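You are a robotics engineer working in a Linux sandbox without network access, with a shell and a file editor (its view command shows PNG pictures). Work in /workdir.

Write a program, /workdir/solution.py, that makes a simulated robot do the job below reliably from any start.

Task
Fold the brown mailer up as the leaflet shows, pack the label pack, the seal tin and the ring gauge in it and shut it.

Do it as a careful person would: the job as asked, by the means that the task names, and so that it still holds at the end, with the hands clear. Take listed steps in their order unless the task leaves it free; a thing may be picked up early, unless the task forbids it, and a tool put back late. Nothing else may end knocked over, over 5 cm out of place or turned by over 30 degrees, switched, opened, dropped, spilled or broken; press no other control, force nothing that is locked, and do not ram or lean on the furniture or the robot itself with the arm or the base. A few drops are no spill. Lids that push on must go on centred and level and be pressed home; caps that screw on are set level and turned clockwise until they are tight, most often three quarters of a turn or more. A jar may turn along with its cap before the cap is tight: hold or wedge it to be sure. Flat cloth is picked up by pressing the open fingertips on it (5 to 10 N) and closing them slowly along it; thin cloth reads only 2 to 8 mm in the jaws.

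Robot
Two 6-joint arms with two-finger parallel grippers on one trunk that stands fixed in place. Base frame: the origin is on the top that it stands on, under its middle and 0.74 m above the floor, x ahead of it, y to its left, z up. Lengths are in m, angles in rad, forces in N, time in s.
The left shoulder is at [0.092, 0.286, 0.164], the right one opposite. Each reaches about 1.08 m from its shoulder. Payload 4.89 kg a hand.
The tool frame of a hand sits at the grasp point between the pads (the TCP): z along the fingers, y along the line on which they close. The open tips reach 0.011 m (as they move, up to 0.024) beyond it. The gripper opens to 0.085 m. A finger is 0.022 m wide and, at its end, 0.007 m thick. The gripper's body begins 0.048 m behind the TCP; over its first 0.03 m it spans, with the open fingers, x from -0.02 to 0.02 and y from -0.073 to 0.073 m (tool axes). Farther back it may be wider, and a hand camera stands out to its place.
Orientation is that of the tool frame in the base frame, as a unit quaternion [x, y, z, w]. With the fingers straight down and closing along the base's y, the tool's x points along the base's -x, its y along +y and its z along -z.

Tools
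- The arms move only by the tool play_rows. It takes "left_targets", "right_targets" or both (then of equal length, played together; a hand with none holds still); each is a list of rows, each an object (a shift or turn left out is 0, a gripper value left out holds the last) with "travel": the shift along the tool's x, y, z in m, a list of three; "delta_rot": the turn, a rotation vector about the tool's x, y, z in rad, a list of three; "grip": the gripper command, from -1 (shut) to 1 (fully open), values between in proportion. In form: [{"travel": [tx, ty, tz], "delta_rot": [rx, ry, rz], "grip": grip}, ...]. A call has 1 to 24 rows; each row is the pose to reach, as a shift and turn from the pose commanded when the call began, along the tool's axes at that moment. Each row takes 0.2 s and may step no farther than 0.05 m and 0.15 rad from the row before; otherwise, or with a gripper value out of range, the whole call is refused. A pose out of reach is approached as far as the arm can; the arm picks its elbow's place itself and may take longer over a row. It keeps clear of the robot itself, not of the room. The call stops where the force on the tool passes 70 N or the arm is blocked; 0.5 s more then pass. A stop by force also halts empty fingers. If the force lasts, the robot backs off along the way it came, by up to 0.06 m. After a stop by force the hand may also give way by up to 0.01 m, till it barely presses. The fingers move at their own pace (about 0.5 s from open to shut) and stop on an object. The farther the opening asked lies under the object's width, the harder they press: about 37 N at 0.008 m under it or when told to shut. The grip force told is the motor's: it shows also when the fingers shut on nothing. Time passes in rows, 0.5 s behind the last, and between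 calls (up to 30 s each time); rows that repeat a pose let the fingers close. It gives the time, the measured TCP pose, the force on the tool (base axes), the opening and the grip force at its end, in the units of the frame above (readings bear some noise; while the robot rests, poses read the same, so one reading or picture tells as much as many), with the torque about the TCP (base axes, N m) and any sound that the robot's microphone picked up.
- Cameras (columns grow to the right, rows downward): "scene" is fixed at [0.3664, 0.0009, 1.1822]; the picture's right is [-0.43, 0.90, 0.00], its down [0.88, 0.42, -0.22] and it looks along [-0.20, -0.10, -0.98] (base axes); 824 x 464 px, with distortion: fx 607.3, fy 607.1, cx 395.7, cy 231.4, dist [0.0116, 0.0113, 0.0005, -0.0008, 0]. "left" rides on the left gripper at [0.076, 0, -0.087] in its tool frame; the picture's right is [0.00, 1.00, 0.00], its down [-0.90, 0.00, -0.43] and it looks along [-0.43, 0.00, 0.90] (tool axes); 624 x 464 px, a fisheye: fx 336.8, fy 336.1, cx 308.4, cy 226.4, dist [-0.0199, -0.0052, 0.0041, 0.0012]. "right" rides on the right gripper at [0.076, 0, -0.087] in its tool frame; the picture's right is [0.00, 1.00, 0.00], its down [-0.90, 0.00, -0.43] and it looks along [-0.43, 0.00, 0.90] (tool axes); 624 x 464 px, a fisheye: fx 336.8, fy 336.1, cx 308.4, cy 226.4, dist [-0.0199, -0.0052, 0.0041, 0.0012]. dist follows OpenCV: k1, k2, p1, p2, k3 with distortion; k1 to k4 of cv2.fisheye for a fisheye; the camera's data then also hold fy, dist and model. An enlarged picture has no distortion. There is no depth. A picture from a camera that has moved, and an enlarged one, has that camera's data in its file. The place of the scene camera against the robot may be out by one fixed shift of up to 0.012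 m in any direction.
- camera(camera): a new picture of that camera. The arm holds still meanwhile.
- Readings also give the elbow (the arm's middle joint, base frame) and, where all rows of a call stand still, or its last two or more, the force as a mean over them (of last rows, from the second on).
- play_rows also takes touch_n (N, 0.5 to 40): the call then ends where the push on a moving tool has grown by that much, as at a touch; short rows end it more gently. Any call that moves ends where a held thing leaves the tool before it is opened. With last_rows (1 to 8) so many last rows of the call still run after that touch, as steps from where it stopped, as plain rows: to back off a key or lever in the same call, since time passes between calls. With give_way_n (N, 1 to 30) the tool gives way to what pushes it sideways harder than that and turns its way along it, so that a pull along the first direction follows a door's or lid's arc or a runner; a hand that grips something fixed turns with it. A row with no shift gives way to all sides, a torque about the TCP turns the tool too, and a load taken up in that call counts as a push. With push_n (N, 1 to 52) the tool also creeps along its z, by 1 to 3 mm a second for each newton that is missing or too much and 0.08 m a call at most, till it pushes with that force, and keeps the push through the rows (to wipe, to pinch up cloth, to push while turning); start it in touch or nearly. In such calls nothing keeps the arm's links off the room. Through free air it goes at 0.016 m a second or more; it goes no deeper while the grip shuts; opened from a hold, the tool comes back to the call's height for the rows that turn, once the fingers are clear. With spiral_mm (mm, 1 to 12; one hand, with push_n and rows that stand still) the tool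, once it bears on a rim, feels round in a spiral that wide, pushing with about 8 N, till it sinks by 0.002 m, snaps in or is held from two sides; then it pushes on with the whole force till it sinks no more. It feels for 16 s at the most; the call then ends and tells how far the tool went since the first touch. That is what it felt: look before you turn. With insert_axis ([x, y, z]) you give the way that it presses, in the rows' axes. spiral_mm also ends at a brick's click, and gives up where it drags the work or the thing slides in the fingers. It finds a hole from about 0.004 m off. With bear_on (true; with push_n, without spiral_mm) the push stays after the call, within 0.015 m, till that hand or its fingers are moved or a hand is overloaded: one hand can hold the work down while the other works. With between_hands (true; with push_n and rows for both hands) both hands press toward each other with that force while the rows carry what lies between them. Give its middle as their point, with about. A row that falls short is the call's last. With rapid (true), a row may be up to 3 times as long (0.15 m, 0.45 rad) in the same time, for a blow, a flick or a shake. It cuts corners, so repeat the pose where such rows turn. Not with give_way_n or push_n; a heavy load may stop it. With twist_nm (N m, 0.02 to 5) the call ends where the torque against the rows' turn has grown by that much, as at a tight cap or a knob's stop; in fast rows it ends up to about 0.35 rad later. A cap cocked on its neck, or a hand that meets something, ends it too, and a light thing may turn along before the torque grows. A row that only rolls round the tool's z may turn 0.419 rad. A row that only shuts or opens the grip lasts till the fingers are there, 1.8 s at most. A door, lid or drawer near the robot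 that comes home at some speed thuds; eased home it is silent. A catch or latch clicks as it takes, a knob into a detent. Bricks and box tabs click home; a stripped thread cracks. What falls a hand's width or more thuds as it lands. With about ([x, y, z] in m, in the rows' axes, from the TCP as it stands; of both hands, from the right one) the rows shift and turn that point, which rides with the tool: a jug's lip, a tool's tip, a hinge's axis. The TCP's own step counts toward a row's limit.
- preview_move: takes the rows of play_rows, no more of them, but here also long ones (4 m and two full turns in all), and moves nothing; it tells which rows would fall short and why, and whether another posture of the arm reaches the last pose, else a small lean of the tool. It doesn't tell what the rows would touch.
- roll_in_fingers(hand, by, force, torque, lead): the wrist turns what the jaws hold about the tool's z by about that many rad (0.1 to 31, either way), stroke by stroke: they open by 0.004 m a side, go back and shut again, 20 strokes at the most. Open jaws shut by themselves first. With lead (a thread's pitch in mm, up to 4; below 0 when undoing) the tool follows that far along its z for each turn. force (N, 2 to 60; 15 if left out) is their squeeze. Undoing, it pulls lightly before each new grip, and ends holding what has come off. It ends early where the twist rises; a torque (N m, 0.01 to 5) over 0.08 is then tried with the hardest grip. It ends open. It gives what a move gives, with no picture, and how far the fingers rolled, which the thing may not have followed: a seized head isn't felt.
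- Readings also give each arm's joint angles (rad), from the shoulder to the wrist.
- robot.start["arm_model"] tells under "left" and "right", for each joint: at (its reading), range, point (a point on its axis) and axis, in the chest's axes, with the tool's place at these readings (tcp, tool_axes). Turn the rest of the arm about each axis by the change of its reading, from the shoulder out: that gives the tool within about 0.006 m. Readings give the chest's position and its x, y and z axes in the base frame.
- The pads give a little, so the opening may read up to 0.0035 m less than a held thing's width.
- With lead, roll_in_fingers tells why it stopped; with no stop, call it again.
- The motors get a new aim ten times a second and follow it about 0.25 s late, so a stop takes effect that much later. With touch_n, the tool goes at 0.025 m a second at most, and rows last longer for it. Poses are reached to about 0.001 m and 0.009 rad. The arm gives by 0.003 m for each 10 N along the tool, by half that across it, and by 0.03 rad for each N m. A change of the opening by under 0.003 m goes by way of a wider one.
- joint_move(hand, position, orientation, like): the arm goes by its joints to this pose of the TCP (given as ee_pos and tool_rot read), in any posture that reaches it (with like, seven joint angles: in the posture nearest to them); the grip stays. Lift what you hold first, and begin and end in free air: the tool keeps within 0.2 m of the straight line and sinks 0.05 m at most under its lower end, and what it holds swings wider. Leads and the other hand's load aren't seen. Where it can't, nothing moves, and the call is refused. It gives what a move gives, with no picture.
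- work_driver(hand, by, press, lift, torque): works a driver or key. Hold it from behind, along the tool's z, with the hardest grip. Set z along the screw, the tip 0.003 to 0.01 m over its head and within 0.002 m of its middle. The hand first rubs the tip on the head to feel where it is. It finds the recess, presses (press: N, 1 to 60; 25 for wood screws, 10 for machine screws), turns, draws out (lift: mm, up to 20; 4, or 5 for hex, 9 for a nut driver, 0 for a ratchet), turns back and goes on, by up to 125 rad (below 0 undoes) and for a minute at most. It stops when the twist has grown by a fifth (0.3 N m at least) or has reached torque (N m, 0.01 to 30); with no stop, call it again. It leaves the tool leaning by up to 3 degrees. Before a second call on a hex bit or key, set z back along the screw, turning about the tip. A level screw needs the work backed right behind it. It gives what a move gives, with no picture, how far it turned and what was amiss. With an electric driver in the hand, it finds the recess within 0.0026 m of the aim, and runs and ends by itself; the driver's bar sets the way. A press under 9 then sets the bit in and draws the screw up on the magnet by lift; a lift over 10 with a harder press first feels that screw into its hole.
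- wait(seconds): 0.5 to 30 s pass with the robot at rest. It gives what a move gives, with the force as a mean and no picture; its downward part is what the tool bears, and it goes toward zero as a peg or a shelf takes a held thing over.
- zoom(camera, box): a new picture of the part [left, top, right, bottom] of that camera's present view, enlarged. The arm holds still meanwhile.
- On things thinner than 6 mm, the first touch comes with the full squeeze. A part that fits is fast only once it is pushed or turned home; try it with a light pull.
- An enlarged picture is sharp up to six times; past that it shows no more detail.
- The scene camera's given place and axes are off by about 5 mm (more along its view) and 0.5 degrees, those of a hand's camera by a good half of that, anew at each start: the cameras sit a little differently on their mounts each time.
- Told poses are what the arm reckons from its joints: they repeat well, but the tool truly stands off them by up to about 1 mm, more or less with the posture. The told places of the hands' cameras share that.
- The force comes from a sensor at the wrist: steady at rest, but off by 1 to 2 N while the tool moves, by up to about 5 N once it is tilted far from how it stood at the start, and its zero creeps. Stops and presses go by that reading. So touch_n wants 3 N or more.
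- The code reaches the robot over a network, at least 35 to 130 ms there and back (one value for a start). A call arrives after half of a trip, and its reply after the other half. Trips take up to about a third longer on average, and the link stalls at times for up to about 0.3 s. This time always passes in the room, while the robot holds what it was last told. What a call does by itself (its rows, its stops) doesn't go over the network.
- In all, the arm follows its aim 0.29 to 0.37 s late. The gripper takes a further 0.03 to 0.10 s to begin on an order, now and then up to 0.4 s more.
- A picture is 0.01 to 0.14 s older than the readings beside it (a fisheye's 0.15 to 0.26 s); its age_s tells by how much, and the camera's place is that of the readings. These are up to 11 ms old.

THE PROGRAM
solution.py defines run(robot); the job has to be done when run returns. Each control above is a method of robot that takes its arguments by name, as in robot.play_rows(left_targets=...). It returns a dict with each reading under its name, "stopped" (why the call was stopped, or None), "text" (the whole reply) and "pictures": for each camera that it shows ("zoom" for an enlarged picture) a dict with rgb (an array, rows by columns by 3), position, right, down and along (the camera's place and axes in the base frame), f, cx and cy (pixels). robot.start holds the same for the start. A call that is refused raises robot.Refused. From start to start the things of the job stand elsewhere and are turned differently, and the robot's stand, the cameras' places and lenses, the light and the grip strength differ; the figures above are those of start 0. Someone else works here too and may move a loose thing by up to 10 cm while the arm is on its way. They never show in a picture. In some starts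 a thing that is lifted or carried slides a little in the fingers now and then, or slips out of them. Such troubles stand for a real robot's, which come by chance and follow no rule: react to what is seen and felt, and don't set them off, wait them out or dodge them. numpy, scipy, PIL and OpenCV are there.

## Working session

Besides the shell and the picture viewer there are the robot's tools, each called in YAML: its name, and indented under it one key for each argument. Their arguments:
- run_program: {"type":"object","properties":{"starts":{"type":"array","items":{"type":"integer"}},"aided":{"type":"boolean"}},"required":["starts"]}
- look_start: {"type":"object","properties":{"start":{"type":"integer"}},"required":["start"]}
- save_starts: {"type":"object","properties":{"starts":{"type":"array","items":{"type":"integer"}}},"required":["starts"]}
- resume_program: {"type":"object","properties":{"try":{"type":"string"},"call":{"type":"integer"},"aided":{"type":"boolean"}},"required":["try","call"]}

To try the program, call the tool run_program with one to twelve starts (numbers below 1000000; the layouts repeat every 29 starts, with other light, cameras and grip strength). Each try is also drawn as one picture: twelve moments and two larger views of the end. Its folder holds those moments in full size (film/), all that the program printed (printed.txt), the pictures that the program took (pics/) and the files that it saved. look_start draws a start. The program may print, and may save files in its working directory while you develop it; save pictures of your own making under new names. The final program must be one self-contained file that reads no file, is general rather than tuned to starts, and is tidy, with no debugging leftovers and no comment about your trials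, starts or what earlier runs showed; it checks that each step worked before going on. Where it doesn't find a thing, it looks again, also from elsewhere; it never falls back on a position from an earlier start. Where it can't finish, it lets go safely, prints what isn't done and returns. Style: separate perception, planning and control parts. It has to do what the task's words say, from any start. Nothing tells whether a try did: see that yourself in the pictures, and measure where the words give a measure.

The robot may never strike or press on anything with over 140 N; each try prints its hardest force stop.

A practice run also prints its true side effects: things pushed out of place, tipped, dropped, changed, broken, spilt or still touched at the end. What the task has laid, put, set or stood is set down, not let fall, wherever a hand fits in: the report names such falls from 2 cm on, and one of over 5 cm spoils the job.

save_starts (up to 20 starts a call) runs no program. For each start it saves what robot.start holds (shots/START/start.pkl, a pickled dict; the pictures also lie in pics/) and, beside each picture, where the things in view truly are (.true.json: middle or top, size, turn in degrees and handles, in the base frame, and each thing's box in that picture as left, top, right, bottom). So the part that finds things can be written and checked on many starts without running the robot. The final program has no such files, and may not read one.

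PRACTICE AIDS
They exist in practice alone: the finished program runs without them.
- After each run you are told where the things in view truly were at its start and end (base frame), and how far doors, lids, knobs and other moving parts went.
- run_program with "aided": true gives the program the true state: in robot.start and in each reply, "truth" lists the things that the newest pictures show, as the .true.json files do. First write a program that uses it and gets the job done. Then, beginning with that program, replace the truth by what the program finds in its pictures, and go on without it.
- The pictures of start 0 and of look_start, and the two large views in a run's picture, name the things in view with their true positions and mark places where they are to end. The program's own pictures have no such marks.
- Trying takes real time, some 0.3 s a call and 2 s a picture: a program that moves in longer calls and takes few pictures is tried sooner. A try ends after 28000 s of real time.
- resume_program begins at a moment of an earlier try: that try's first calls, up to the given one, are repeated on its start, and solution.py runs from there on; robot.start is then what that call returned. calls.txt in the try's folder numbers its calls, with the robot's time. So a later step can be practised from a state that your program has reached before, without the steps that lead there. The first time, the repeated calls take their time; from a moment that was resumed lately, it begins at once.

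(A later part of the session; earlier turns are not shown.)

```bash
cd /workdir; cat src/b_perception.py
```

```text
# ======================================================================================
# Perception
# ======================================================================================

# Colours are told by two ratios that hardly change with shade: warmth, log(R / B), and greenness, log(G / sqrt(R B)).
TINTS = np.array([(1, -0.5), (0, 1), (-1, -0.5)], np.float32)
TABLE_TINT = (-0.30, 0.12)
CARD_WARMTH = 0.29  # halfway between the card and the floor of the room
IS_CARD, IS_TABLE, IS_BLUE, IS_RED, IS_GREY, IS_EDGE = range(6)


def soft(value):
    """From 0 to 1 as the value goes from -1 to 1."""
    return np.clip(0.5 + value / 2, 0, 1)


def grid(*axes):
    return np.stack(np.meshgrid(*axes, indexing='ij'), -1).reshape(-1, len(axes))


def robot_spheres(world):
    """Both arms and the mast as spheres in the base frame."""
    spheres, capsules = [], [(MAST[0][0], MAST[1][0], MAST[2])]
    for hand in HANDS:
        starts, ends, radii = arm_capsules(arm_points(hand, world.joints[hand]))
        capsules.append((starts[0, :8], ends[0, :8], radii[:8] + 6))
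        own = hand_spheres(world.opening[hand])
        spheres.append([*SHOULDER[:2] * MIRROR[hand][:2], 10, 78])
        spheres.append(np.column_stack([apply(tool_poses(hand, world.joints[hand])[0], own[:, :3]), own[:, 3] + 2]))
    for starts, ends, radii in capsules:
        for start, end, radius in zip(starts, ends, radii):
            spheres.append(np.linspace((*start, radius), (*end, radius), int(np.linalg.norm(end - start) / 20) + 2))
    return np.vstack(spheres)


class View:
    """A picture from a hand's fisheye camera."""

    def __init__(self, hand, picture, world):
        axes = np.stack([picture[name] for name in ('right', 'down', 'along')], 1)
        self.hand = hand
        self.told = self.camera = pose(Rotation.from_matrix(axes).as_matrix(), 1000 * np.array(picture['position']))
        self.focal, self.centre = np.array([picture['f'], picture['fy']]), np.array([picture['cx'], picture['cy']])
        self.bend = [*picture['dist'][::-1], 1]
        self.size = np.array(picture['rgb'].shape[1::-1])
        self.depth = self.free_depth(robot_spheres(world))
        self.kinds = self.layers = None

    def free_depth(self, spheres):
        """For each block of 4 x 4 pixels, how far the camera sees before the robot is in the way."""
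        columns, rows = (np.arange(1.5, extent, 4) for extent in self.size)
        flat = (grid(rows, columns)[:, ::-1] - self.centre) / self.focal
        radius, angles = np.linalg.norm(flat, axis=1), np.linspace(0, 1.4, 60)
        angle = np.interp(radius, angles * np.polyval(self.bend, angles ** 2), angles)
        rays = np.column_stack([flat * (np.sin(angle) / np.maximum(radius, 1e-6))[:, None], np.cos(angle)])
        depth = np.where((angle < 1.05) & (flat[:, 1] < 0.54), 1e4, 0).astype(np.float32)  # corners and palm
        for centre, size in zip(apply(np.linalg.inv(self.told), spheres[:, :3]), spheres[:, 3]):
            distance = np.linalg.norm(centre)
            if distance > size + 25:
                hit = rays @ centre > np.sqrt(distance ** 2 - size ** 2)
                depth[hit] = np.minimum(depth[hit], distance - size)
        return cv2.erode(depth.reshape(len(rows), len(columns)), np.ones((3, 3)), borderValue=0)

    def balance(self, rgb, cast):
        """Take the camera's colour cast off, and grade how much each pixel looks like each kind of surface."""
        warmth, green = np.moveaxis(np.log(rgb) @ TINTS - cast.astype(np.float32), -1, 0)
        red, blue = soft((-0.12 - green) / 0.08) * soft(warmth / 0.1), soft((-warmth / 2 - green - 0.17) / 0.08)
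        slopes = [cv2.Sobel(np.log(rgb), -1, *order) / 8 for order in ((1, 0), (0, 1))]
        slope = np.hypot(*slopes).max(-1)
        self.kinds = np.stack([
            soft((warmth - CARD_WARMTH) / 0.08) * (1 - red),
            soft((-0.15 - warmth) / 0.08) * soft((green - 0.05) / 0.04),
            blue, red, soft((0.19 - abs(warmth - 0.03)) / 0.08) * soft((0.07 - abs(green)) / 0.04),
            slope / (slope + 0.06)], -1).astype(np.float16)
        # Red less blue mixes linearly across a blurred edge, and is positive only on card.
        redness = rgb[..., 0] - np.exp(CARD_WARMTH + cast[0]) * rgb[..., 2]
        self.layers = np.stack([redness, rgb.mean(-1), self.kinds[..., IS_CARD]], -1).astype(np.float32)

    def project(self, points, camera=None):
        camera = self.camera if camera is None else camera
        local = (points - camera[:3, 3]) @ camera[:3, :3]
        radius = np.maximum(np.hypot(local[..., 0], local[..., 1]), 1e-6)
        angle = np.minimum(np.arctan2(radius, local[..., 2]), 1.4)
        return self.centre + self.focal * local[..., :2] * (angle * np.polyval(self.bend, angle ** 2) / radius)[..., None]

    def find(self, points):
        """The row and column of each point, and whether it is in view past the robot."""
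        column, row = np.moveaxis(np.clip(self.project(points), 0, self.size - 1).round().astype(int), -1, 0)
        return row, column, self.depth[row // 4, column // 4] > np.linalg.norm(points - self.camera[:3, 3], axis=-1)

    def edge_evidence(self, edges, reach):
        """For each edge and each shift across it by up to reach pixels: how much the picture looks like that edge."""
        shifts = np.arange(-reach - 3, reach + 4)
        spots = (edges.pixel[:, None] + shifts[:, None] * edges.across[:, None]).astype(np.float32)
        along = (edges.across[:, None, ::-1] * (1, -1)).astype(np.float32)
        profile = sum(cv2.remap(self.layers, spots + step * along, None, cv2.INTER_LINEAR,
                                borderMode=cv2.BORDER_REPLICATE) for step in (-1.5, 0, 1.5)) / 3
        redness, light, card = np.moveaxis(profile, -1, 0)
        level = light[:, 2:-4] + light[:, 4:-2]
        outline = np.maximum(redness[:, 2:-4] - redness[:, 4:-2], 0) / level * (1 - card[:, 6:])
        inner = abs(light[:, 2:-4] - light[:, 4:-2]) / level
        step = np.where(edges.outline[:, None], outline, inner) * card[:, :-6]
        return step / (step + np.where(edges.outline, 0.025, 0.08)[:, None])


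# ---- what the card should look like ----

def blank_rim():
    """Points along the panels' outlines, without the thumb notch and the tabs: panel number, place, normal."""
    rim = []
    for number, (name, panel) in enumerate(PANELS.items()):
        for start, end, normal in zip(panel.outline, np.roll(panel.outline, -1, 0), EDGES[name][0]):
            count = max(1, round(np.linalg.norm(end - start) / 6))
            for x, y in np.linspace(start, end, 2 * count + 1)[1::2]:
                if not (abs(x) < 14 and y < -120 or abs(x) > 230 and 17 < abs(y) < 42):
                    rim.append((number, (x, y, 0), (*normal, 0)))
    return [np.array(column) for column in zip(*rim)]


RIM_PANEL, RIM_PLACE, RIM_NORMAL = blank_rim()
# Edges in a view: on which panel and where, their pixels and outward directions there,
# and whether they stand against the background (outline) or against other card.
Edges = namedtuple('Edges', 'panel place pixel across outline')


def placed_panels(box, angles):
    return box @ np.array(list(panel_frames(angles).values()))


def on_panels(frames, panel, place):
    return np.einsum('nij,nj->ni', frames[panel, :3, :3], place) + frames[panel, :3, 3]


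def card_depth(frames, eye, points):
    """How far from the eye the ray through each point first meets the card."""
    shares = np.full(len(points), np.inf)
    for back, (normals, offsets) in zip(np.linalg.inv(frames), EDGES.values()):
        start, ray = apply(back, eye), (points - eye) @ back[:3, :3].T
        for face in (0, CARD):
            share = (face - start[2]) / np.where(ray[:, 2] == 0, 1e-9, ray[:, 2])
            inside = ((start[:2] + share[:, None] * ray[:, :2]) @ normals.T < offsets).all(1) & (share > 0)
            shares = np.where(inside, np.minimum(shares, share), shares)
    return shares * np.linalg.norm(points - eye, axis=1)


def visible_edges(view, frames, panels=PANELS):
    """The edges of these panels that should show in a view."""
    chosen = np.isin(RIM_PANEL, [number for number, name in enumerate(PANELS) if name in panels])
    panel, place, eye = RIM_PANEL[chosen], RIM_PLACE[chosen], view.camera[:3, 3]
    out, face = np.einsum('nij,nj->ni', frames[panel, :3, :3], RIM_NORMAL[chosen]), frames[panel, :3, 2]
    ray = on_panels(frames, panel, place + UP * CARD / 2) - eye
    across = np.cross(ray, np.cross(out, face))
    across *= np.sign((across * out).sum(1))[:, None] / np.linalg.norm(across, axis=1)[:, None]
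    place = place + np.outer((across * face).sum(1) > 0, UP * CARD)
    points = on_panels(frames, panel, place)
    depths = card_depth(frames, eye, np.vstack([points - across, points + 4 * across]))
    before, beyond = depths.reshape(2, -1) - np.linalg.norm(points - eye, axis=1)
    shows = (before > -12) & (beyond > 10) & view.find(points)[2] & view.find(points + 4 * across)[2]
    pixel = view.project(points)
    along = view.project(points + np.cross(out, face)) - pixel
    normal = along[:, ::-1] * (1, -1) / np.linalg.norm(along, axis=1)[:, None]
    normal *= np.sign((normal * (view.project(points + across) - pixel)).sum(1))[:, None]
    return Edges(*(column[shows] for column in (panel, place, pixel, normal, np.isinf(beyond))))


def match_edges(view, edges, reach):
    """The pixel near each edge where the picture shows it best, and how well."""
    evidence = view.edge_evidence(edges, reach + 1)
    shifts = np.arange(-reach, reach + 1)
    before, here, after = evidence[:, :-2], evidence[:, 1:-1], evidence[:, 2:]
    peaks = here * ((here >= before) & (here >= after))
    best = np.arange(len(peaks)), (peaks * (1 - 0.4 * (shifts / reach) ** 2)).argmax(1)
    fine = (after - before)[best] / 2 / np.maximum((2 * here - before - after)[best], 1e-6)
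    return edges.pixel + (shifts[best[1]] + np.clip(fine, -0.5, 0.5))[:, None] * edges.across, peaks[best]


def robust_step(misses, weights, state, spread, scale):
    """One Gauss-Newton step that ignores outliers, for a state that is expected within spread of zero."""
    here = misses(state)
    slopes = np.column_stack([(misses(state + 0.01 * unit) - here) / 0.01 for unit in np.eye(len(state))])
    step = np.zeros(len(state))
    for _ in range(6):
        trust = weights / (1 + ((here + slopes @ step) / scale) ** 2) ** 2
        step = -np.linalg.solve(slopes.T * trust @ slopes + np.diag(spread ** -2.0),
                                slopes.T * trust @ here + state / spread ** 2)
    return state + step


# Probes are points in an object's frame, each with a kind of surface that should (weight > 0) or should not be there.
Probes = namedtuple('Probes', 'points kind weight')


def join_probes(*groups):
    """Probes from groups of (points, kind, weight of the whole group)."""
    return Probes(np.vstack([points for points, _, _ in groups]),
                  np.concatenate([[kind] * len(points) for points, kind, _ in groups]).astype(int),
                  np.concatenate([[weight / max(len(points), 1)] * len(points) for points, _, weight in groups]))


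def probe_scores(view, probes, frames):
    """For each frame of the object, how well the probes fit (-1 to 1), and the share of them that is in view."""
    results = []
    for part in np.array_split(frames, 1 + len(frames) * len(probes.points) // 50000):
        row, column, seen = view.find(probes.points @ part[:, :3, :3].transpose(0, 2, 1) + part[:, None, :3, 3])
        fit = (2 * view.kinds[row, column, probes.kind].astype(np.float32) - 1) * seen
        results.append(np.stack([fit @ probes.weight, seen @ abs(probes.weight)]))
    return np.concatenate(results, 1) / abs(probes.weight).sum()


def frames_around(frame, reach, step, turn_reach=0, turn_step=1):
    shifts = np.arange(-reach, reach + 0.01, step)
    places = np.pad(grid(shifts, shifts), ((0, 0), (0, 1))) + frame[:3, 3]
    spins = np.array([turn(UP, yaw) @ frame[:3, :3] for yaw in np.arange(-turn_reach, turn_reach + 0.01, turn_step)])
    return pose(spins[:, None], places).reshape(-1, 4, 4)


def box_probes(view, box, angles, margin):
    """Card inside the mailer's outline and none outside it, each by a margin."""
    frames, eye = placed_panels(box, angles), view.camera[:3, 3]
    inside, outside = (on_panels(frames, RIM_PANEL, RIM_PLACE + way * margin * RIM_NORMAL) for way in (-1, 1))
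    free = np.flatnonzero(np.isinf(card_depth(frames, eye, outside)))[::max(1, int(margin / 3))]
    back = np.linalg.inv(box)
    return join_probes((apply(back, inside[free]), IS_CARD, 1), (apply(back, outside[free]), IS_CARD, -1))


# ---- what the things should look like ----

def thing_rim(name, inset, height=THING_HEIGHT):
    """Points round a thing, inside its outline by inset."""
    length, width = SIZES[name]
    if length == width:
        flat = np.exp(1j * np.radians(np.arange(0, 360, 12))) * (width / 2 - inset)
    else:
        corners = np.array(rectangle(-1, 1, -1, 1)) * (length / 2 - inset, width / 2 - inset) @ (1, 1j)
        flat = np.concatenate([np.linspace(a, b, 10)[1:-1] for a, b in zip(corners, np.roll(corners, -1))])
    return np.column_stack([flat.real, flat.imag, np.full(len(flat), height)])


def thing_probes(name, eye, margin):
    """A thing's own colour just inside its outline as seen from the eye (in its frame), and not just outside it."""
    top, foot = thing_rim(name, -margin), thing_rim(name, -margin, 0)
    near = ((top - thing_rim(name, 0)) * (eye - top)).sum(1) > 0
    outside = np.where(near[:, None], foot, top)
    if name == 'label pack':
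        inside = np.vstack([thing_rim(name, 2), thing_rim(name, 2, 3)[near]])
        return join_probes((inside, IS_BLUE, 1), (outside, IS_BLUE, -1))
    if name == 'seal tin':
        return join_probes((thing_rim(name, 1.8), IS_RED, 1), (outside, IS_RED, -1))
    band = np.vstack([thing_rim(name, 3), thing_rim(name, 8)])
    return join_probes((band, IS_GREY, 1), (top, IS_GREY, -0.7), (thing_rim(name, 5.7), IS_EDGE, -0.8),
                       (thing_rim(name, 0), IS_EDGE, 0.6), (thing_rim(name, 11.5), IS_EDGE, 0.5))


class Eyes:
    """Measures in the pictures of the hands' cameras and enters the results in the world."""

    def __init__(self, robot, arms, world):
        self.robot, self.arms, self.world = robot, arms, world
        self.casts, self.mounts = {}, {hand: np.eye(4) for hand in HANDS}

    def shoot(self, hand):
        self.arms.wait(0.5)
        return self.develop(hand, self.arms.note(self.robot.camera(camera=hand))['pictures'][hand])

    def develop(self, hand, picture):
        """A camera's first picture, which shows much of the table, tells its colour cast."""
        view = View(hand, picture, self.world)
        rgb = cv2.GaussianBlur(picture['rgb'].astype(np.float32), (0, 0), 0.7) + 4
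        if hand not in self.casts:
            row, column, seen = view.find(grid(np.arange(0, 260, 10), np.arange(-600, 600, 10), [0]))
            tints = np.log(rgb[row[seen], column[seen]]) @ TINTS
            self.casts[hand] = np.median(tints[tints[:, 0] < np.percentile(tints[:, 0], 50)], 0) - TABLE_TINT
        view.camera = view.told @ self.mounts[hand]
        view.balance(rgb, self.casts[hand])
        return view

    def find_table_edge(self, views):
        """The table's front edge runs along y; it is where the table's colour ends."""
        xs, ys = np.arange(150, 760, 2), np.arange(-520, 521, 10)
        votes = np.zeros(len(xs))
        for view in views:
            row, column, seen = view.find(grid(xs, ys, [0]))
            kinds = view.kinds[row, column].astype(float)
            votes += (seen * (2 * kinds[:, IS_TABLE] + kinds[:, IS_CARD] - 1)).reshape(len(xs), -1).sum(1)
        self.world.table_edge = float(xs[np.cumsum(votes).argmax()])

    def scan_box(self, views, frames, margin):
        """The frames for the mailer, the most likely first."""
        world = self.world
        probes = [box_probes(view, frames[len(frames) // 2], world.angles, margin) for view in views]
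        return frames[np.argsort(-sum(probe_scores(*pair, frames)[0] for pair in zip(views, probes)))]

    def search_box(self, views, around, reach, turn_reach):
        rough = self.scan_box(views, frames_around(around, reach, 16, turn_reach, 8), 16)
        near = np.concatenate([frames_around(frame, 12, 4, 6, 2) for frame in rough[:4]])
        self.world.box = self.scan_box(views, near, 6)[0]

    def fit_box(self, views, spreads, with_mounts=False):
        """Fit the mailer's place and its creases' angles, each expected within a spread, to the edges in the views;
        if asked, also how the cameras sit. Returns the share of the outline that is found where it should be."""
        world, creases = self.world, list(spreads)
        box, angles, mounts = world.box, dict(world.angles), dict(self.mounts)
        spread = np.array([20, 20, 10, *spreads.values()] + [1.8, 1.8, 4, 0.18, 0.18, 0.18] * 2 * with_mounts)

        def model(state):
            bent = {**angles, **{name: angles[name] + change for name, change in zip(creases, state[3:])}}
            moves = state[-12:].reshape(2, 6) if with_mounts else np.zeros((2, 6))
            return box @ flat_pose(*state[:3]), bent, {
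                hand: mounts[hand] @ pose(turn(move[3:], 1), move[:3]) for hand, move in zip(HANDS, moves)}

        def misses(state):
            place, bent, cameras = model(state)
            frames = placed_panels(place, bent)
            return np.concatenate([
                ((view.project(on_panels(frames, edges.panel, edges.place), view.told @ cameras[view.hand]) - pixel)
                 * edges.across).sum(1) for view, edges, pixel, _ in matches])
        state = np.zeros(len(spread))
        for reach, scale in ((10, 8), (8, 5), (6, 4), (4, 3), (3, 2), (3, 2)):
            frames = placed_panels(world.box, world.angles)
            shown = [(view, visible_edges(view, frames)) for view in views]
            matches = [(view, edges, *match_edges(view, edges, reach)) for view, edges in shown if len(edges.panel)]
            if not matches:
                return 0.0
            outline = np.concatenate([edges.outline for _, edges, _, _ in matches])
            quality = np.concatenate([match[3] for match in matches])
            state = robust_step(misses, quality ** 2 * np.where(outline, 0.5, 0.2), state, spread, scale)
            world.box, world.angles, self.mounts = model(state)
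            for view in views:
                view.camera = view.told @ self.mounts[view.hand]
        return ((abs(misses(state)) < 2) & (quality > 0.35))[outline].sum() / max(outline.sum(), 40)

    def find_mailer(self, views):
        self.search_box(views, flat_pose(220, 0, 0), 320, 180)
        return self.fit_box(views, {}) > 0.4

    def calibrate(self, views):
        return self.fit_box(views, {}, True) > 0.7

    def scan_crease(self, views, crease):
        """Find the angle at which the edges of a flap show best; the expected one is preferred.
        A side wall is tried both flat and rolled over."""
        world, names = self.world, family(crease)[:3 if 'outer' in crease else 1]
        options = np.arange(-6, 118, 3.0)[:, None]
        if 'outer' in crease:
            options = [(fold, 0.45 * roll, 0.55 * roll) for fold in range(0, 91, 5) for roll in (0, 110, 145, 180)]
        expected = np.array([world.angles[name] for name in names])

        def score(angles):
            frames = placed_panels(world.box, {**world.angles, **dict(zip(names, angles))})
            shown = [(view, visible_edges(view, frames, family(crease))) for view in views]
            return (sum((view.edge_evidence(edges, 2).max(1) - 0.35).sum() for view, edges in shown if len(edges.panel))
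                    - min(((angles - expected) ** 2).mean() / 36, 6))
        world.angles.update(zip(names, max([expected, *options], key=score)))

    def track(self, views, creases):
        """Follow the mailer and the creases that have just been worked; search if they are not where expected."""
        world = self.world
        creases = [name for name in creases if name not in world.locked]
        spreads = {name: 12 if name in creases else 2.5 for name in PANELS
                   if PANELS[name].parent and 'top' not in name and name not in world.locked}
        expected, results = (world.box, world.angles), []
        for reach, turn_reach in ((0, 0), (16, 8), (128, 48)):
            world.box, world.angles = expected[0], dict(expected[1])
            if reach:
                self.search_box(views, world.box, reach, turn_reach)
            for crease in creases:
                self.scan_crease(views, crease)
            results.append((self.fit_box(views, spreads), world.box, world.angles))
            if results[-1][0] > 0.8:
                break
        self.share, box, angles = max(results, key=lambda result: result[0])
        world.box, world.angles = (box, angles) if self.share > 0.5 else expected
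        return self.share > 0.72

    def resting(self, name, places):
        """The places, each at the height at which the thing would lie there: on the table, in the box, on the pile."""
        world, places = self.world, places * (1, 1, 0)
        heights = CARD * (abs(apply(np.linalg.inv(world.box), places)) < (90, 56, 1)).all(1)
        for other in itertools.takewhile(name.__ne__, SIZES):
            if other in world.things:
                over = (abs(apply(np.linalg.inv(world.things[other]), places)[:, :2]) < np.array(SIZES[other]) / 2).all(1)
                heights = np.maximum(heights, over * (world.things[other][2, 3] + THING_HEIGHT))
        return places + np.outer(heights, UP)

    def thing_scores(self, view, name, frames, margin):
        """How well a thing would fit the view at each of some frames that lie close together."""
        world, eye, frame = self.world, view.camera[:3, 3], frames[len(frames) // 2]
        probes = thing_probes(name, apply(np.linalg.inv(frame), eye), margin)
        points = apply(frame, probes.points)
        shows = card_depth(placed_panels(world.box, world.angles), eye, points) > np.linalg.norm(points - eye, axis=1) - 8
        if not shows.any():
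            return np.zeros(len(frames))
        return probe_scores(view, Probes(*(column[shows] for column in probes)), frames)[0] * np.sqrt(shows.mean())

    def spot_thing(self, views, name, places):
        """Look for a thing at these places; enter it in the world and return its score if it is there."""
        is_round, found = SIZES[name][0] == SIZES[name][1], []
        spins = np.array([turn(UP, yaw) for yaw in range(0, 180, 180 if is_round else 20)])
        frames = pose(spins[:, None], self.resting(name, places)).reshape(-1, 4, 4)
        rough = Probes(*(column[::2] for column in thing_probes(name, 1e4 * UP, 9)))
        for view in views:
            scores = probe_scores(view, rough, frames)[0]
            for _ in range(3):
                frame = frames[scores.argmax()]
                scores[np.linalg.norm(frames[:, :3, 3] - frame[:3, 3], axis=1) < 20] = -1
                for margin, search in ((5, (12, 2, 12, 3)), (3, (3, 1, 3, 1))):
                    near = frames_around(frame, *search[:2 if is_round else 4])
                    frame = near[self.thing_scores(view, name, near, margin).argmax()]
                found.append((sorted(self.thing_scores(each, name, frame[None], 4)[0] for each in views), frame))
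        scores, frame = max(found, key=lambda candidate: sum(candidate[0][-3:]))
        self.last = scores
        if scores[-1] > 0.45:
            self.world.things[name] = frame
        return scores[-1] > 0.45

    def find_things(self, views, names):
        places = grid(np.arange(-60, min(self.world.table_edge, 520), 7), np.arange(-720, 720, 7), [0])
        for name in names:
            self.spot_thing(views, name, places)

    def locate(self, view, name):
        """Measure a thing from close by."""
        return self.spot_thing([view], name, frames_around(self.world.things[name], 120, 4)[:, :3, 3])
```

```bash
cd /workdir; cat src/c_plan.py src/c2_keys.py
```

```text
# ======================================================================================
# Planning
# ======================================================================================

ROOMY = 6.0  # more slack than this is no better
# One pose of a stroke: the tool's rotations to choose from (box frame), the TCP's place and an extra
# cost for each, the opening, the creases' angles then, and the panels that the fingers may touch.
Key = namedtuple('Key', 'rotations places cost opening angles touching')


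def segment_gaps(a, b, c, d):
    """Distances between the segments a-b and c-d."""
    def dot(p, q):
        return np.einsum('...i,...i', p, q)
    u, v, w = b - a, d - c, a - c
    uu, uv, vv, uw, vw = dot(u, u), dot(u, v), dot(v, v), dot(u, w), dot(v, w)
    s = np.clip((uv * vw - vv * uw) / np.maximum(uu * vv - uv * uv, 1e-6), 0, 1)
    t = np.clip((uv * s + vw) / np.maximum(vv, 1e-6), 0, 1)
    s = np.clip((uv * t - uw) / np.maximum(uu, 1e-6), 0, 1)
    return np.linalg.norm(w + s[..., None] * u - t[..., None] * v, axis=-1)


def capsule_gap(mine, theirs):
    gaps = segment_gaps(mine[0][:, :, None], mine[1][:, :, None], theirs[0][:, None], theirs[1][:, None])
    return (gaps - mine[2][:, None] - theirs[2]).min((1, 2))


def robot_slack(world, hand, points, with_other, passing):
    """Room to spare between an arm and the rest of the robot. In passing, an arm needs little room from itself."""
    starts, ends, radii = mine = arm_capsules(points)
    i, j = OWN_PAIRS
    own = segment_gaps(starts[:, i], ends[:, i], starts[:, j], ends[:, j]) - radii[i] - radii[j]
    theirs = arm_capsules(arm_points(OTHER[hand], world.joints[OTHER[hand]]))
    theirs[2][1:4] += 15  # the robot keeps farther from an upper arm than from a hand
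    if with_other:
        theirs = theirs[0].reshape(1, -1, 3), theirs[1].reshape(1, -1, 3), np.tile(theirs[2], len(theirs[0]))
    else:
        theirs = theirs[0][:1, :1], theirs[1][:1, :1], theirs[2][:1]
    return np.min([(own.min(1) - 44) * (10 if passing else 1), (capsule_gap(mine, MAST) - 10) / 2,
                   (capsule_gap(mine, theirs) - 20) / 2], 0)


def room_slack(world, hand, points, opening, angles, touching):
    """Room to spare between an arm and the card, the table and the loose things."""
    spheres = np.vstack([hand_spheres(opening), world.loads.get(hand, np.zeros((0, 4)))])
    from_tip = tip_reach(opening) - spheres[:, 2]
    axes = np.stack([points['x'], points['y'], points['z']], 1)
    wrist = [points['wrist2'], points['wrist1'], (points['wrist2'] + points['wrist3']) / 2,
             (points['wrist1'] + points['wrist2']) / 2]
    wrist += [points['wrist1'] - back * points['fore'] for back in (55, 110, 165, 220)]
    centres = np.concatenate([spheres[:, :3] @ axes + points['tcp'][:, None], np.stack(wrist, 1)], 1)
    centres = centres.astype(np.float32)
    from_tip = np.append(from_tip, [300] * len(wrist))
    reach = np.append(spheres[:, 3], [48] * len(wrist)) + np.clip(0.1 * from_tip - 4, -2, 8)
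    fingers = from_tip < (75 if 'deep' in touching else 40)
    over_table = (centres[..., 0] < world.table_edge + 15 + reach) & ~(fingers & ('table' in touching))
    gaps = np.where(over_table, centres[..., 2], np.inf)
    for name, thing in world.things.items():
        length, width = SIZES[name]
        off = (centres[..., :2] - thing[:2, 3]) @ thing[:2, :2]
        beside = (np.linalg.norm(off, axis=-1) - width / 2 if length == width
                  else (abs(off) - (length / 2, width / 2)).max(-1))
        gap = np.hypot(np.maximum(beside, 0), np.maximum(centres[..., 2] - thing[2, 3] - THING_HEIGHT, 0))
        gaps = np.minimum(gaps, np.where(fingers & (name in touching), np.inf, gap))
    if world.box is not None:
        limit = (reach + 27).astype(np.float32)
        for name, frame in panel_frames(angles).items():
            back = np.linalg.inv(world.box @ frame).astype(np.float32)
            off = abs(centres @ back[2, :3] + (back[2, 3] - np.float32(CARD / 2)))
            near = np.nonzero((off < limit) & ~(fingers & (name in touching)))
            normals, offsets = EDGES[name]
            beside = (normals @ back[:2, :3] @ centres[near].T + (normals @ back[:2, 3] - offsets)[:, None]).max(0)
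            gaps[near] = np.minimum(gaps[near], np.hypot(np.maximum(beside, 0), off[near]) - CARD / 2)
    return np.minimum((gaps - reach).min(1), 25)


def slack(world, hand, joints, opening, angles=None, touching=(), with_other=True, passing=False):
    """Room to spare for rows of joint angles; below 0 is too near."""
    if len(joints) > 500:
        return np.concatenate([slack(world, hand, part, opening, angles, touching, with_other, passing)
                               for part in np.array_split(joints, 1 + len(joints) // 400)])
    points = arm_points(hand, joints)
    room = robot_slack(world, hand, points, with_other, passing)
    free = room > 0
    if free.any():
        points = {name: value[free] for name, value in points.items()}
        room[free] = np.minimum(room[free], room_slack(world, hand, points, opening, angles or world.angles, touching))
    return room


def leaning(leans, rolls):
    """Rotations of a downward tool: its wrist leans towards each (X, Y), its x axis points at each roll."""
    rotations = [turn((-y, x, 0), 1) @ turn(UP, roll) for x, y in leans for roll in rolls]
    return np.array(rotations) @ np.diag([1.0, -1, -1])


LEANS = [(x, y) for x in range(-70, 71, 10) for y in range(-70, 71, 10) if np.hypot(x, y) < 73]
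ANY_WAY = leaning(LEANS, range(0, 360, 15))


def lean_cost(rotations, lean, weight):
    """Grows as the tool's axis strays from the given lean; weight is the cost at about 30 degrees."""
    return weight * 7.5 * (1 - rotations[:, :, 2] @ leaning([lean], [0])[0][:, 2])


def tip_places(rotations, point, normal, gap=0.0):
    """TCP places at which the shut fingertips stand by gap off a surface, their middle over point."""
    depth = -np.einsum('i,nij,kj->nk', normal, rotations, SHUT_TIP - (0, 0, 24)).min(1)
    return point + (depth + gap)[:, None] * normal - 24 * rotations[:, :, 2]


def plan_stroke(world, hand, keys, with_other=True):
    """The cheapest smooth chain of poses through the keys: its cost and the poses in the base frame."""
    best, last, layers = np.zeros(1), world.joints[hand][None], []
    for number, key in enumerate(keys):
        poses = world.box @ pose(key.rotations, key.places)
        joints, room = joints_for(hand, poses)
        chosen = np.flatnonzero((room > 0.04) & (key.cost < 30))
        total, came_from = key.cost + 100 * np.clip(0.25 - room, 0, None) ** 2, np.zeros(len(poses), int)
        for part in np.array_split(chosen, 1 + len(chosen) // 200):
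            moves = (joints[part] ** 2).sum(1)[:, None] + (last ** 2).sum(1) - 2 * joints[part] @ last.T
            if layers:
                alike = poses[part, :3, :3].reshape(-1, 9) @ layers[-1][0][:, :3, :3].reshape(-1, 9).T
                steps = best + 25 * moves + 1e6 * ((moves > 1.5) | (alike < 1 + 2 * np.cos(np.radians(19))))
            else:
                steps = best + 0.3 * moves
            total[part] += steps.min(1)
            came_from[part] = steps.argmin(1)
        chosen = chosen[total[chosen] < 1e5]
        spare = slack(world, hand, joints[chosen], key.opening, {**world.angles, **key.angles},
                      key.touching, with_other) if len(chosen) else np.zeros(0)
        chosen, spare = chosen[spare > 0], spare[spare > 0]
        if not len(chosen):
            raise Failed(f'the {hand} hand has no room at pose {number + 1} of {len(keys)}')
        best, last = total[chosen] + 0.3 * np.clip(ROOMY - spare, 0, None) ** 2, joints[chosen]
        layers.append((poses[chosen], came_from[chosen]))
    index, chain = best.argmin(), []
    for poses, came_from in reversed(layers):
        chain.insert(0, poses[index])
        index = came_from[index]
    return best.min(), chain


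def plan_fixed(hand, key, panel, scenes, with_other=True):
    """The best of a key's poses for a hand that stays with a panel through the scenes (worlds).
    Returns its cost and its pose in each scene."""
    on_panel = np.linalg.inv(panel_frames(scenes[0].angles)[panel]) @ pose(key.rotations, key.places)
    chosen, cost, last = np.argsort(key.cost), np.array(key.cost, float), None
    for scene in scenes:
        joints, room = joints_for(hand, scene.frame(panel) @ on_panel[chosen])
        moves = ((joints - (scene.joints[hand] if last is None else last)) ** 2).sum(1)
        cost[chosen] += 100 * np.clip(0.25 - room, 0, None) ** 2 + (0.3 * moves if last is None else 0)
        usable = np.flatnonzero((room > 0.04) & ((moves < 4) | (last is None)))[:2000]
        spare = slack(scene, hand, joints[usable], key.opening, None, key.touching, with_other)
        cost[chosen[usable]] += 0.3 * np.clip(ROOMY - spare, 0, None) ** 2
        chosen, last = chosen[usable[spare > 0]], joints[usable[spare > 0]]
        if not len(chosen):
            raise Failed(f'the {hand} hand has no room at the {panel}')
    best = chosen[cost[chosen].argmin()]
    return cost[best], [scene.frame(panel) @ on_panel[best] for scene in scenes]


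def pose_costs(world, hand, poses, opening, touching=(), with_other=True):
    """For each pose, a cost that grows as room gets scarce; infinite where there is none."""
    joints, room = joints_for(hand, poses)
    spare = np.full(len(joints), -1.0)
    if (room > 0.04).any():
        spare[room > 0.04] = slack(world, hand, joints[room > 0.04], opening, None, touching, with_other)
    cost = 100 * np.clip(0.25 - room, 0, None) ** 2 + 0.3 * np.clip(ROOMY - spare, 0, None) ** 2
    return np.where(spare > 0, cost, np.inf)


def plan_travel(world, hand, goal, opening):
    """A way through free air from where the arm is to a pose: legs of (poses, slack along them)."""
    start = tool_poses(hand, world.joints[hand])[0]
    random = np.random.default_rng(0)
    stops = [start, goal]
    for end in (start, goal):
        stops += [shifted(end, UP * rise - end[:3, 2] * back)
                  for rise in (0, 25, 70, 150, 260) for back in (0, 25, 70, 150) if rise or back]
        stops += [shifted(end, random.normal(0, spread, 3) + UP * spread / 2) for spread in (18, 30, 70) * 25]
    for share in random.random(80):
        stop = between(start, goal, share)
        stops.append(pose(turn(random.normal(0, 1, 3), 15) @ stop[:3, :3],
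                          stop[:3, 3] + random.normal((80, 0, 140), 90)))
    joints, room = joints_for(hand, np.array(stops))
    joints[0] = world.joints[hand]
    spare = slack(world, hand, joints, opening, passing=True)
    usable = np.flatnonzero(((room > 0.04) & (spare > 3)) | (np.arange(len(stops)) < 2))
    joints, spare, places = joints[usable], spare[usable], np.array(stops)[usable, :3, 3]
    lengths = (np.linalg.norm(places[:, None] - places, axis=-1)
               + 120 * np.linalg.norm(joints[:, None] - joints, axis=-1))
    costs, legs = lengths + 60, {}
    for _ in range(400):
        before, route = dijkstra(costs, indices=0, return_predecessors=True)[1], [1]
        while route[0] > 0:
            route.insert(0, before[route[0]])
        if route[0] < 0:
            break
        fresh = [leg for leg in zip(route, route[1:]) if leg not in legs]
        if not fresh:
            return [legs[leg] for leg in zip(route, route[1:])]
        for i, j in fresh:
            shares = np.linspace(0, 1, int(lengths[i, j] / 6) + 2)
            along = joints[i] + shares[:, None] * (joints[j] - joints[i])
            room = slack(world, hand, along, opening, passing=True)
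            # Keep well clear, except close to an end that is itself tight.
            wanted = np.minimum(min(spare[i], 8) - 0.7 + 0.06 * lengths[i, j] * shares,
                                min(spare[j], 8) - 0.7 + 0.06 * lengths[i, j] * (1 - shares))
            legs[i, j] = tool_poses(hand, along), room
            if (room < np.minimum(wanted, 8)).any():
                # Legs that pass the same spot are likely to fail too.
                spot = legs[i, j][0][room.argmin(), :3, 3]
                costs += (costs > 0) * 120 * np.exp(-(segment_gaps(places[:, None], places, spot, spot) / 35) ** 2)
                costs[i, j] = costs[j, i] = 0
    raise Blocked(f'the {hand} hand finds no way')


# ---- strokes ----

TIP_CLEAR = 0.3  # a fingertip that catches a flat edge stays this far above the table


def push_key(world, crease, angle, spot, gap=0.0):
    """The shut fingertips on the outer face of a flap folded to angle; spot is on the flat blank.
    They should point at the face, but behind a back ear there may only be room to hook round its end."""
    angles = {crease: angle}
    frame = panel_frames({**world.angles, **angles})[crease]
    normal = -frame[:3, 2]
    along = ANY_WAY.transpose(0, 2, 1) @ normal
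    give = 2.5 * along ** 2 @ (0.4, 1.0, 0.3)
    places = tip_places(ANY_WAY, apply(frame, (*spot, 0)), normal, gap or -give)
    weight = 15 if 'back ear' in crease and angle < 45 else 60
    cost = weight * np.clip(0.3 + along[:, 2], 0, None) ** 2 + along[:, 1] ** 2 + lean_cost(ANY_WAY, (0, 0), 0.5)
    return Key(ANY_WAY, places, cost, 0, angles, family(crease) + (PANELS[crease].parent,))


def lift_keys(world, crease, edge, outward, folds):
    """An upright fingertip that bears on a flap's free edge and takes it up along its arc."""
    outward = np.array([*outward, 0.0]) / np.hypot(*outward)
    across = np.cross(UP, outward)[:2]
    heading = np.degrees(np.arctan2(outward[1], outward[0]))
    rotations = leaning([across * lean for lean in range(-20, 21, 5)], (heading, heading + 180))
    level = tip_places(rotations, UP * TIP_CLEAR, UP) + 11 * outward
    keys = []
    for fold in folds:
        frame = panel_frames({**world.angles, crease: fold})[crease]
        sink = np.interp(fold, (36, 60, 90), (0, 12, 18))
        point = apply(frame, (*edge, 0))
        if fold > 90:
            point = point - frame[:3, :3] @ PANELS[crease].out * sink
        else:
            point = point - UP * sink
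        keys.append(Key(rotations, level + point, lean_cost(rotations, (0, 0), 8), 0, {crease: fold},
                        family(crease) + ('table',)))
    return keys


def edge_key(world, crease, angle, edge, gap=0.0, overlap=16):
    """The side of the shut fingers against the free edge of a flap that stands off the table."""
    frame = panel_frames({**world.angles, crease: angle})[crease]
    away = PANELS[crease].out
    along = abs(ANY_WAY.transpose(0, 2, 1) @ away)
    half = np.maximum(along[:, :2] @ (11, 5.7), along[:, :2] @ (7, 12.7)) - 1.5 * along[:, 1] ** 2
    places = apply(frame, (*edge, 0)) + (half + gap)[:, None] * away - (24 - overlap) * ANY_WAY[:, :, 2]
    cost = lean_cost(ANY_WAY, 10 * away[:2], 2) + 60 * np.clip(ANY_WAY[:, :, 2] @ away, 0, None) ** 2
    return Key(ANY_WAY, places, cost, 0, {crease: angle}, family(crease))


def roll_keys(world, side):
    """The fingers raise a side wall, open, roll it over the ears and squeeze it upright.
    The leading finger pushes; the trailing one ends outside and keeps the outer wall up.
    At the end they rise, since the tabs would jam on the floor if the wall were dragged down."""
    sign, outer = SIDES[side], f'{side} outer wall'
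    touching = family(outer) + (f'{side} front ear', f'{side} back ear')

    def key(fold, roll, along, opening, thick, beyond=0, lean=0):
        """A spot of the leading finger (thick: from its pad; beyond: from its tip) on the inner wall."""
        first = min(0.8 * roll, 90)
        angles = {outer: fold, f'{side} wall top': first, f'{side} inner wall': roll - first}
        spot = apply(panel_frames(angles)[f'{side} inner wall'], (sign * (167.1 + along), -2, 0))
        rotations = leaning([(sign * lean, y) for y in range(-25, 1, 5)], (90, 270))
        outward = rotations[:, :, 1] * np.sign(sign * rotations[:, :1, 1])
        opening = 95.5 - abs(spot[0]) if opening is None else opening
        places = (spot + (opening / 2 + thick) * outward + (beyond - tip_reach(opening)) * rotations[:, :, 2]
                  + np.outer(11 * abs(rotations[:, 2, 0]), UP) * (beyond == 0))
        return Key(rotations, places, lean_cost(rotations, (sign * lean, -5), 3), opening, angles,
                   touching + ('deep',) * (roll > 130))
    start = world.angles[outer]
    keys = [key(start, 0, 64, 0, 30, 28, 15)._replace(touching=())]
    keys += [key(fold, 0, 64, opening, 10.5, 26, lean) for fold, opening, lean in zip(
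        np.linspace(start, 90, 7), (0, 0, 0, 16, 32, 48, 64), (15, 15, 15, 10, 5, 0, 0))]
    keys += [key(90, roll, along, 64, thick) for roll, along, thick in (
        (20, 44, 10), (40, 44, 6), (65, 45, 5), (90, 47, 3), (105, 48, 0))]
    return keys + [key(90, roll, along, None, 0)
                   for roll, along in ((120, 50), (140, 56), (156, 58), (168, 53), (180, 46))]


def shut_keys(world, sign):
    """The open fingers astride the lid's front edge: the rear one brings the lid down, and the front one
    folds the tuck flap in, so that it enters behind the front wall. The hand leans to its own side (sign)."""
    def key(lid, tuck, on_lid, on_tuck=None, lean=0, opening=0, gaps=(0, 0)):
        angles = {'lid': lid, 'tuck flap': tuck}
        frames = panel_frames({**world.angles, **angles})
        rear = apply(frames['lid'], (0, 233 - on_lid, -gaps[0]))
        span = opening * turn((1, 0, 0), -lean) @ (0, -1, 0)
        if on_tuck:
            span = apply(frames['tuck flap'], (0, 233 + on_tuck, -gaps[1])) - rear
        opening = np.linalg.norm(span)
        y, x = span / opening, np.array([1.0, 0, 0])
        rotations = np.array([turn(y, tilt) @ np.column_stack([x * flip, y * flip, np.cross(x, y)])
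                              for tilt in range(-25, 26, 5) for flip in (1, -1)])
        z = rotations[:, :, 2]
        places = rear + span / 2 - tip_reach(opening) * z - 11 * abs(z[:, :1]) * np.cross(x, y)
        return Key(rotations, places, 30 * (z[:, 0] + 0.34 * sign) ** 2, opening, angles, ('lid', 'tuck flap'))
    start, rest = world.angles['lid'], world.angles['tuck flap']
    return ([key(start, rest, -10, 36, gaps=(11, 6)), key(start, 80, 12, 37, gaps=(7, 0))]
            + [key(max(lid, start), tuck, on_lid, on_tuck) for lid, tuck, on_lid, on_tuck in (
                (8, 82, 17, 39), (22, 84, 25, 40), (36, 88, 32, 40), (50, 96, 38, 40), (50, 110, 38, 38),
                (50, 124, 38, 36), (57, 123, 38, 35), (64, 118, 38, 32), (68, 114, 38, 30))]
            + [key(lid, tuck, 36, lean=lean, opening=opening) for lid, tuck, lean, opening in (
                (69, 101, -17, 50), (72, 98, -3, 66), (80, 93, 0, 70), (87, 90, 0, 70), (93, 90, 0, 70))])


# ---- holding, carrying, looking ----

def plan_hold(hand, spot, lean, scenes, with_other=False):
    """The shut fingertips on a part of the blank that lies flat."""
    flat = [name for name, frame in panel_frames(scenes[0].angles).items() if frame[2, 2] > 0.99]
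    places = tip_places(ANY_WAY, np.array([*spot, CARD]), UP)
    cost = lean_cost(ANY_WAY, lean, 3) + 30 * np.clip(0.8 + ANY_WAY[:, 2, 2], 0, None)
    return plan_fixed(hand, Key(ANY_WAY, places, cost, 0, {}, (*flat, 'table')), 'floor', scenes, with_other)[1][0]


def plan_rim_hold(world, hand):
    """The shut fingertips on the top of a side wall, just outside the lid's way."""
    sign = world.sign(hand)
    rotations = leaning([(sign * x, y) for x in (5, 10, 15, 20) for y in range(-20, 21, 10)], (0, 180))
    places = (sign * 99.0, -5, 70.5) - 24 * rotations[:, :, 2]
    key = Key(rotations, places, lean_cost(rotations, (sign * 12, 0), 2), 0, {},
              family(f'{world.side(hand)} outer wall'))
    return plan_fixed(hand, key, 'floor', [world.imagine(angles={'lid': lid}) for lid in (0, 25, 52)])[1][0]


def plan_pinch(hand, panel, scenes, spots, with_other=True):
    """The fingers either side of the front wall or the tuck flap, from its free edge: a pose for each scene."""
    sign, frame = scenes[-1].sign(hand), panel_frames(scenes[0].angles)[panel]
    depth, crease = (-88, 'front wall') if panel == 'front wall' else (262, 'back wall')
    upright = leaning([(x, 0) for x in range(-40, 41, 10)], (0, 180))
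    rotations = np.tile(frame[:3, :3] @ folded(crease, -90)[:3, :3] @ upright, (len(spots), 1, 1))
    tips = np.repeat(apply(frame, [(sign * x, depth, CARD / 2) for x in spots]), len(upright), 0)
    cost = np.tile(lean_cost(upright, (0, 0), 1), len(spots))
    key = Key(rotations, tips - 24 * rotations[:, :, 2], cost, 20, {}, (panel,))
    return plan_fixed(hand, key, panel, scenes, with_other)[1]


Carry = namedtuple('Carry', 'cost hand pick place grasp')


def grasp_pose(name, lean, flip):
    """The tool in a thing's frame: across its width, the wrist leaning along its length."""
    rotation = leaning([(lean, 0)], (flip,))[0]
    height = 5 + 11 * abs(rotation[2, 0])
    return pose(rotation, UP * (height - 5 * rotation[2, 2]) - (tip_reach(SIZES[name][1]) - 5) * rotation[:, 2])


def above(at, rise):
    """A pose over another, drawn back a little along the tool."""
    return shifted(at, rise * UP - 0.3 * rise * at[..., :3, 2])


def pick_opening(world, name):
    return SIZES[name][1] + 12 if world.is_packed(name) else MAX_OPENING - 3


def plan_carry(world, hand, name, targets):
    """The cheapest grasp that suits both where a thing lies and one of the targets (frames for it)."""
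    length, width = SIZES[name]
    lying = world.things[name] @ pose([turn(UP, yaw) for yaw in range(0, 360, 15 if length == width else 180)])
    beneath = [other for other, at in world.things.items() if apart(at, world.things[name])[0] < 45]
    best = Carry(np.inf, hand, None, None, None)
    for lean, flip in itertools.product(range(0, 61, 5), (0, 180)):
        grasp = grasp_pose(name, lean, flip)
        picks, places = lying @ grasp, targets @ grasp
        cost = sum(pose_costs(world, hand, shifted(picks, rise * UP), pick_opening(world, name),
                              ('table', 'floor', *beneath)) for rise in (0, 45))
        if np.isfinite(cost).any():
            more = sum(pose_costs(world, hand, above(places, rise), width + 12, ('table', 'floor', *SIZES))
                       for rise in (0, 25, 55))
            swing = ((joints_for(hand, picks)[0][:, None] - joints_for(hand, places)[0]) ** 2).sum(-1)
            total = cost[:, None] + more + 0.2 * swing + lean / 20 + max(lean - 40, 0) / 3
            i, j = np.unravel_index(total.argmin(), total.shape)
            if total[i, j] < best.cost:
                best = Carry(total[i, j], hand, picks[i], places[j], grasp)
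    return best


def swung_aside(hand):
    """Poses in which an idle arm points in various directions, high over the table."""
    return tool_poses(hand, np.radians([(pan, 8, 78, 86, 90, 0) for pan in (0, -25, -50, -75, -100, 20)]))


def plan_view(world, hand, target, heading, height, distance, roll=0):
    """A pose whose camera looks at a point from about this heading (base frame), angle of height and distance.
    The point lies above the fingers in the picture; roll 0 has the picture upright."""
    views, costs = [], []
    for turned, raised, rolled in itertools.product(range(-30, 31, 10), range(-10, 21, 5), range(-180, 180, 15)):
        level = turn(UP, heading + turned) @ np.array([[0.0, 0, -1], [1, 0, 0], [0, -1, 0]])
        axes = level @ turn((1, 0, 0), -(height + raised)) @ turn(UP, rolled)
        views.append(pose(axes @ turn((1, 0, 0), -6), target - distance * axes[:, 2]))
        off = (rolled - roll + 180) % 360 - 180
        costs.append((turned / 15) ** 2 + (raised / 8) ** 2 + (off / 40) ** 2)
    poses = np.array(views) @ np.linalg.inv(CAMERA_MOUNT)
    swing = ((joints_for(hand, poses)[0] - world.joints[hand]) ** 2).sum(1)
    costs = np.array(costs) + 0.1 * swing + 8 * (1 + poses[:, 2, 2])
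    best = np.argsort(costs)[:900]
    costs = costs[best] + 3 * pose_costs(world, hand, poses[best], MAX_OPENING, with_other=False)
    if not np.isfinite(costs).any():
        raise Failed(f'the {hand} camera has no room')
    return poses[best[costs.argmin()]]


# ---- where to work ----

def flat_distance(boxes, points):
    """How far points on the table are from the flat blank, at the nearest of several places of it."""
    local = np.array([apply(np.linalg.inv(box), points)[:, :2] for box in boxes])
    return np.min([(local @ normals.T - offsets).max(-1) for normals, offsets in EDGES.values()], (0, 1))


def way_through(places):
    return [between(a, b, share) for a, b in zip(places, places[1:]) for share in np.linspace(0, 1, 12)]


def in_the_way(world, places):
    """The things that the flat blank would meet if it slid through these places."""
    return [name for name in world.things if flat_distance(
        way_through(places), apply(world.things[name], thing_spheres(name)[:, :3])).min() < 22]


def plan_places(world):
    """Where to raise the lid, far enough ahead for it to clear the mast, and where to do the rest:
    about midway between the arms, and on the table by a good margin."""
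    if world.table_edge < 340:
        raise Failed('the table has no room for the mailer')
    x = min(np.clip(world.table_edge - 55, 320, 370), world.table_edge - 36)
    options = [(flat_pose(max(x, 353), y, 90), flat_pose(x, y, 90)) for y in (0, -20, 20, -40, 40)]
    return min(options[:5 if x > 335 else 3], key=lambda places: len(in_the_way(world, [world.box, *places])))


def free_spots(world, name, places):
    """Frames for a thing on the table, near it but clear of the blank's way, the arms and the other things."""
    here, radius = world.things[name][:3, 3], np.hypot(*SIZES[name]) / 2
    spots = grid(np.arange(0, min(world.table_edge - radius - 10, 460), 10), np.arange(-680, 681, 10), [0.0])
    room = flat_distance(way_through(places), spots) - radius - 12
    for hand in HANDS:
        room = np.minimum(room, np.linalg.norm((spots - SHOULDER * MIRROR[hand])[:, :2], axis=1) - 190)
    for other, at in world.things.items():
        if other != name:
            room = np.minimum(room, np.linalg.norm(spots - at[:3, 3], axis=1) - radius - SIZES[other][0] / 2 - 20)
    spots, room = spots[room > 0], room[room > 0]
    if not len(spots):
        raise Failed(f'there is no free place for the {name}')
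    best = np.argsort(np.linalg.norm(spots - here, axis=1) - 8 * np.minimum(room, 20))[:24:4]
    return np.array([pose(turn(UP, yaw), spot) for spot in spots[best] for yaw in range(0, 360, 30)])
```

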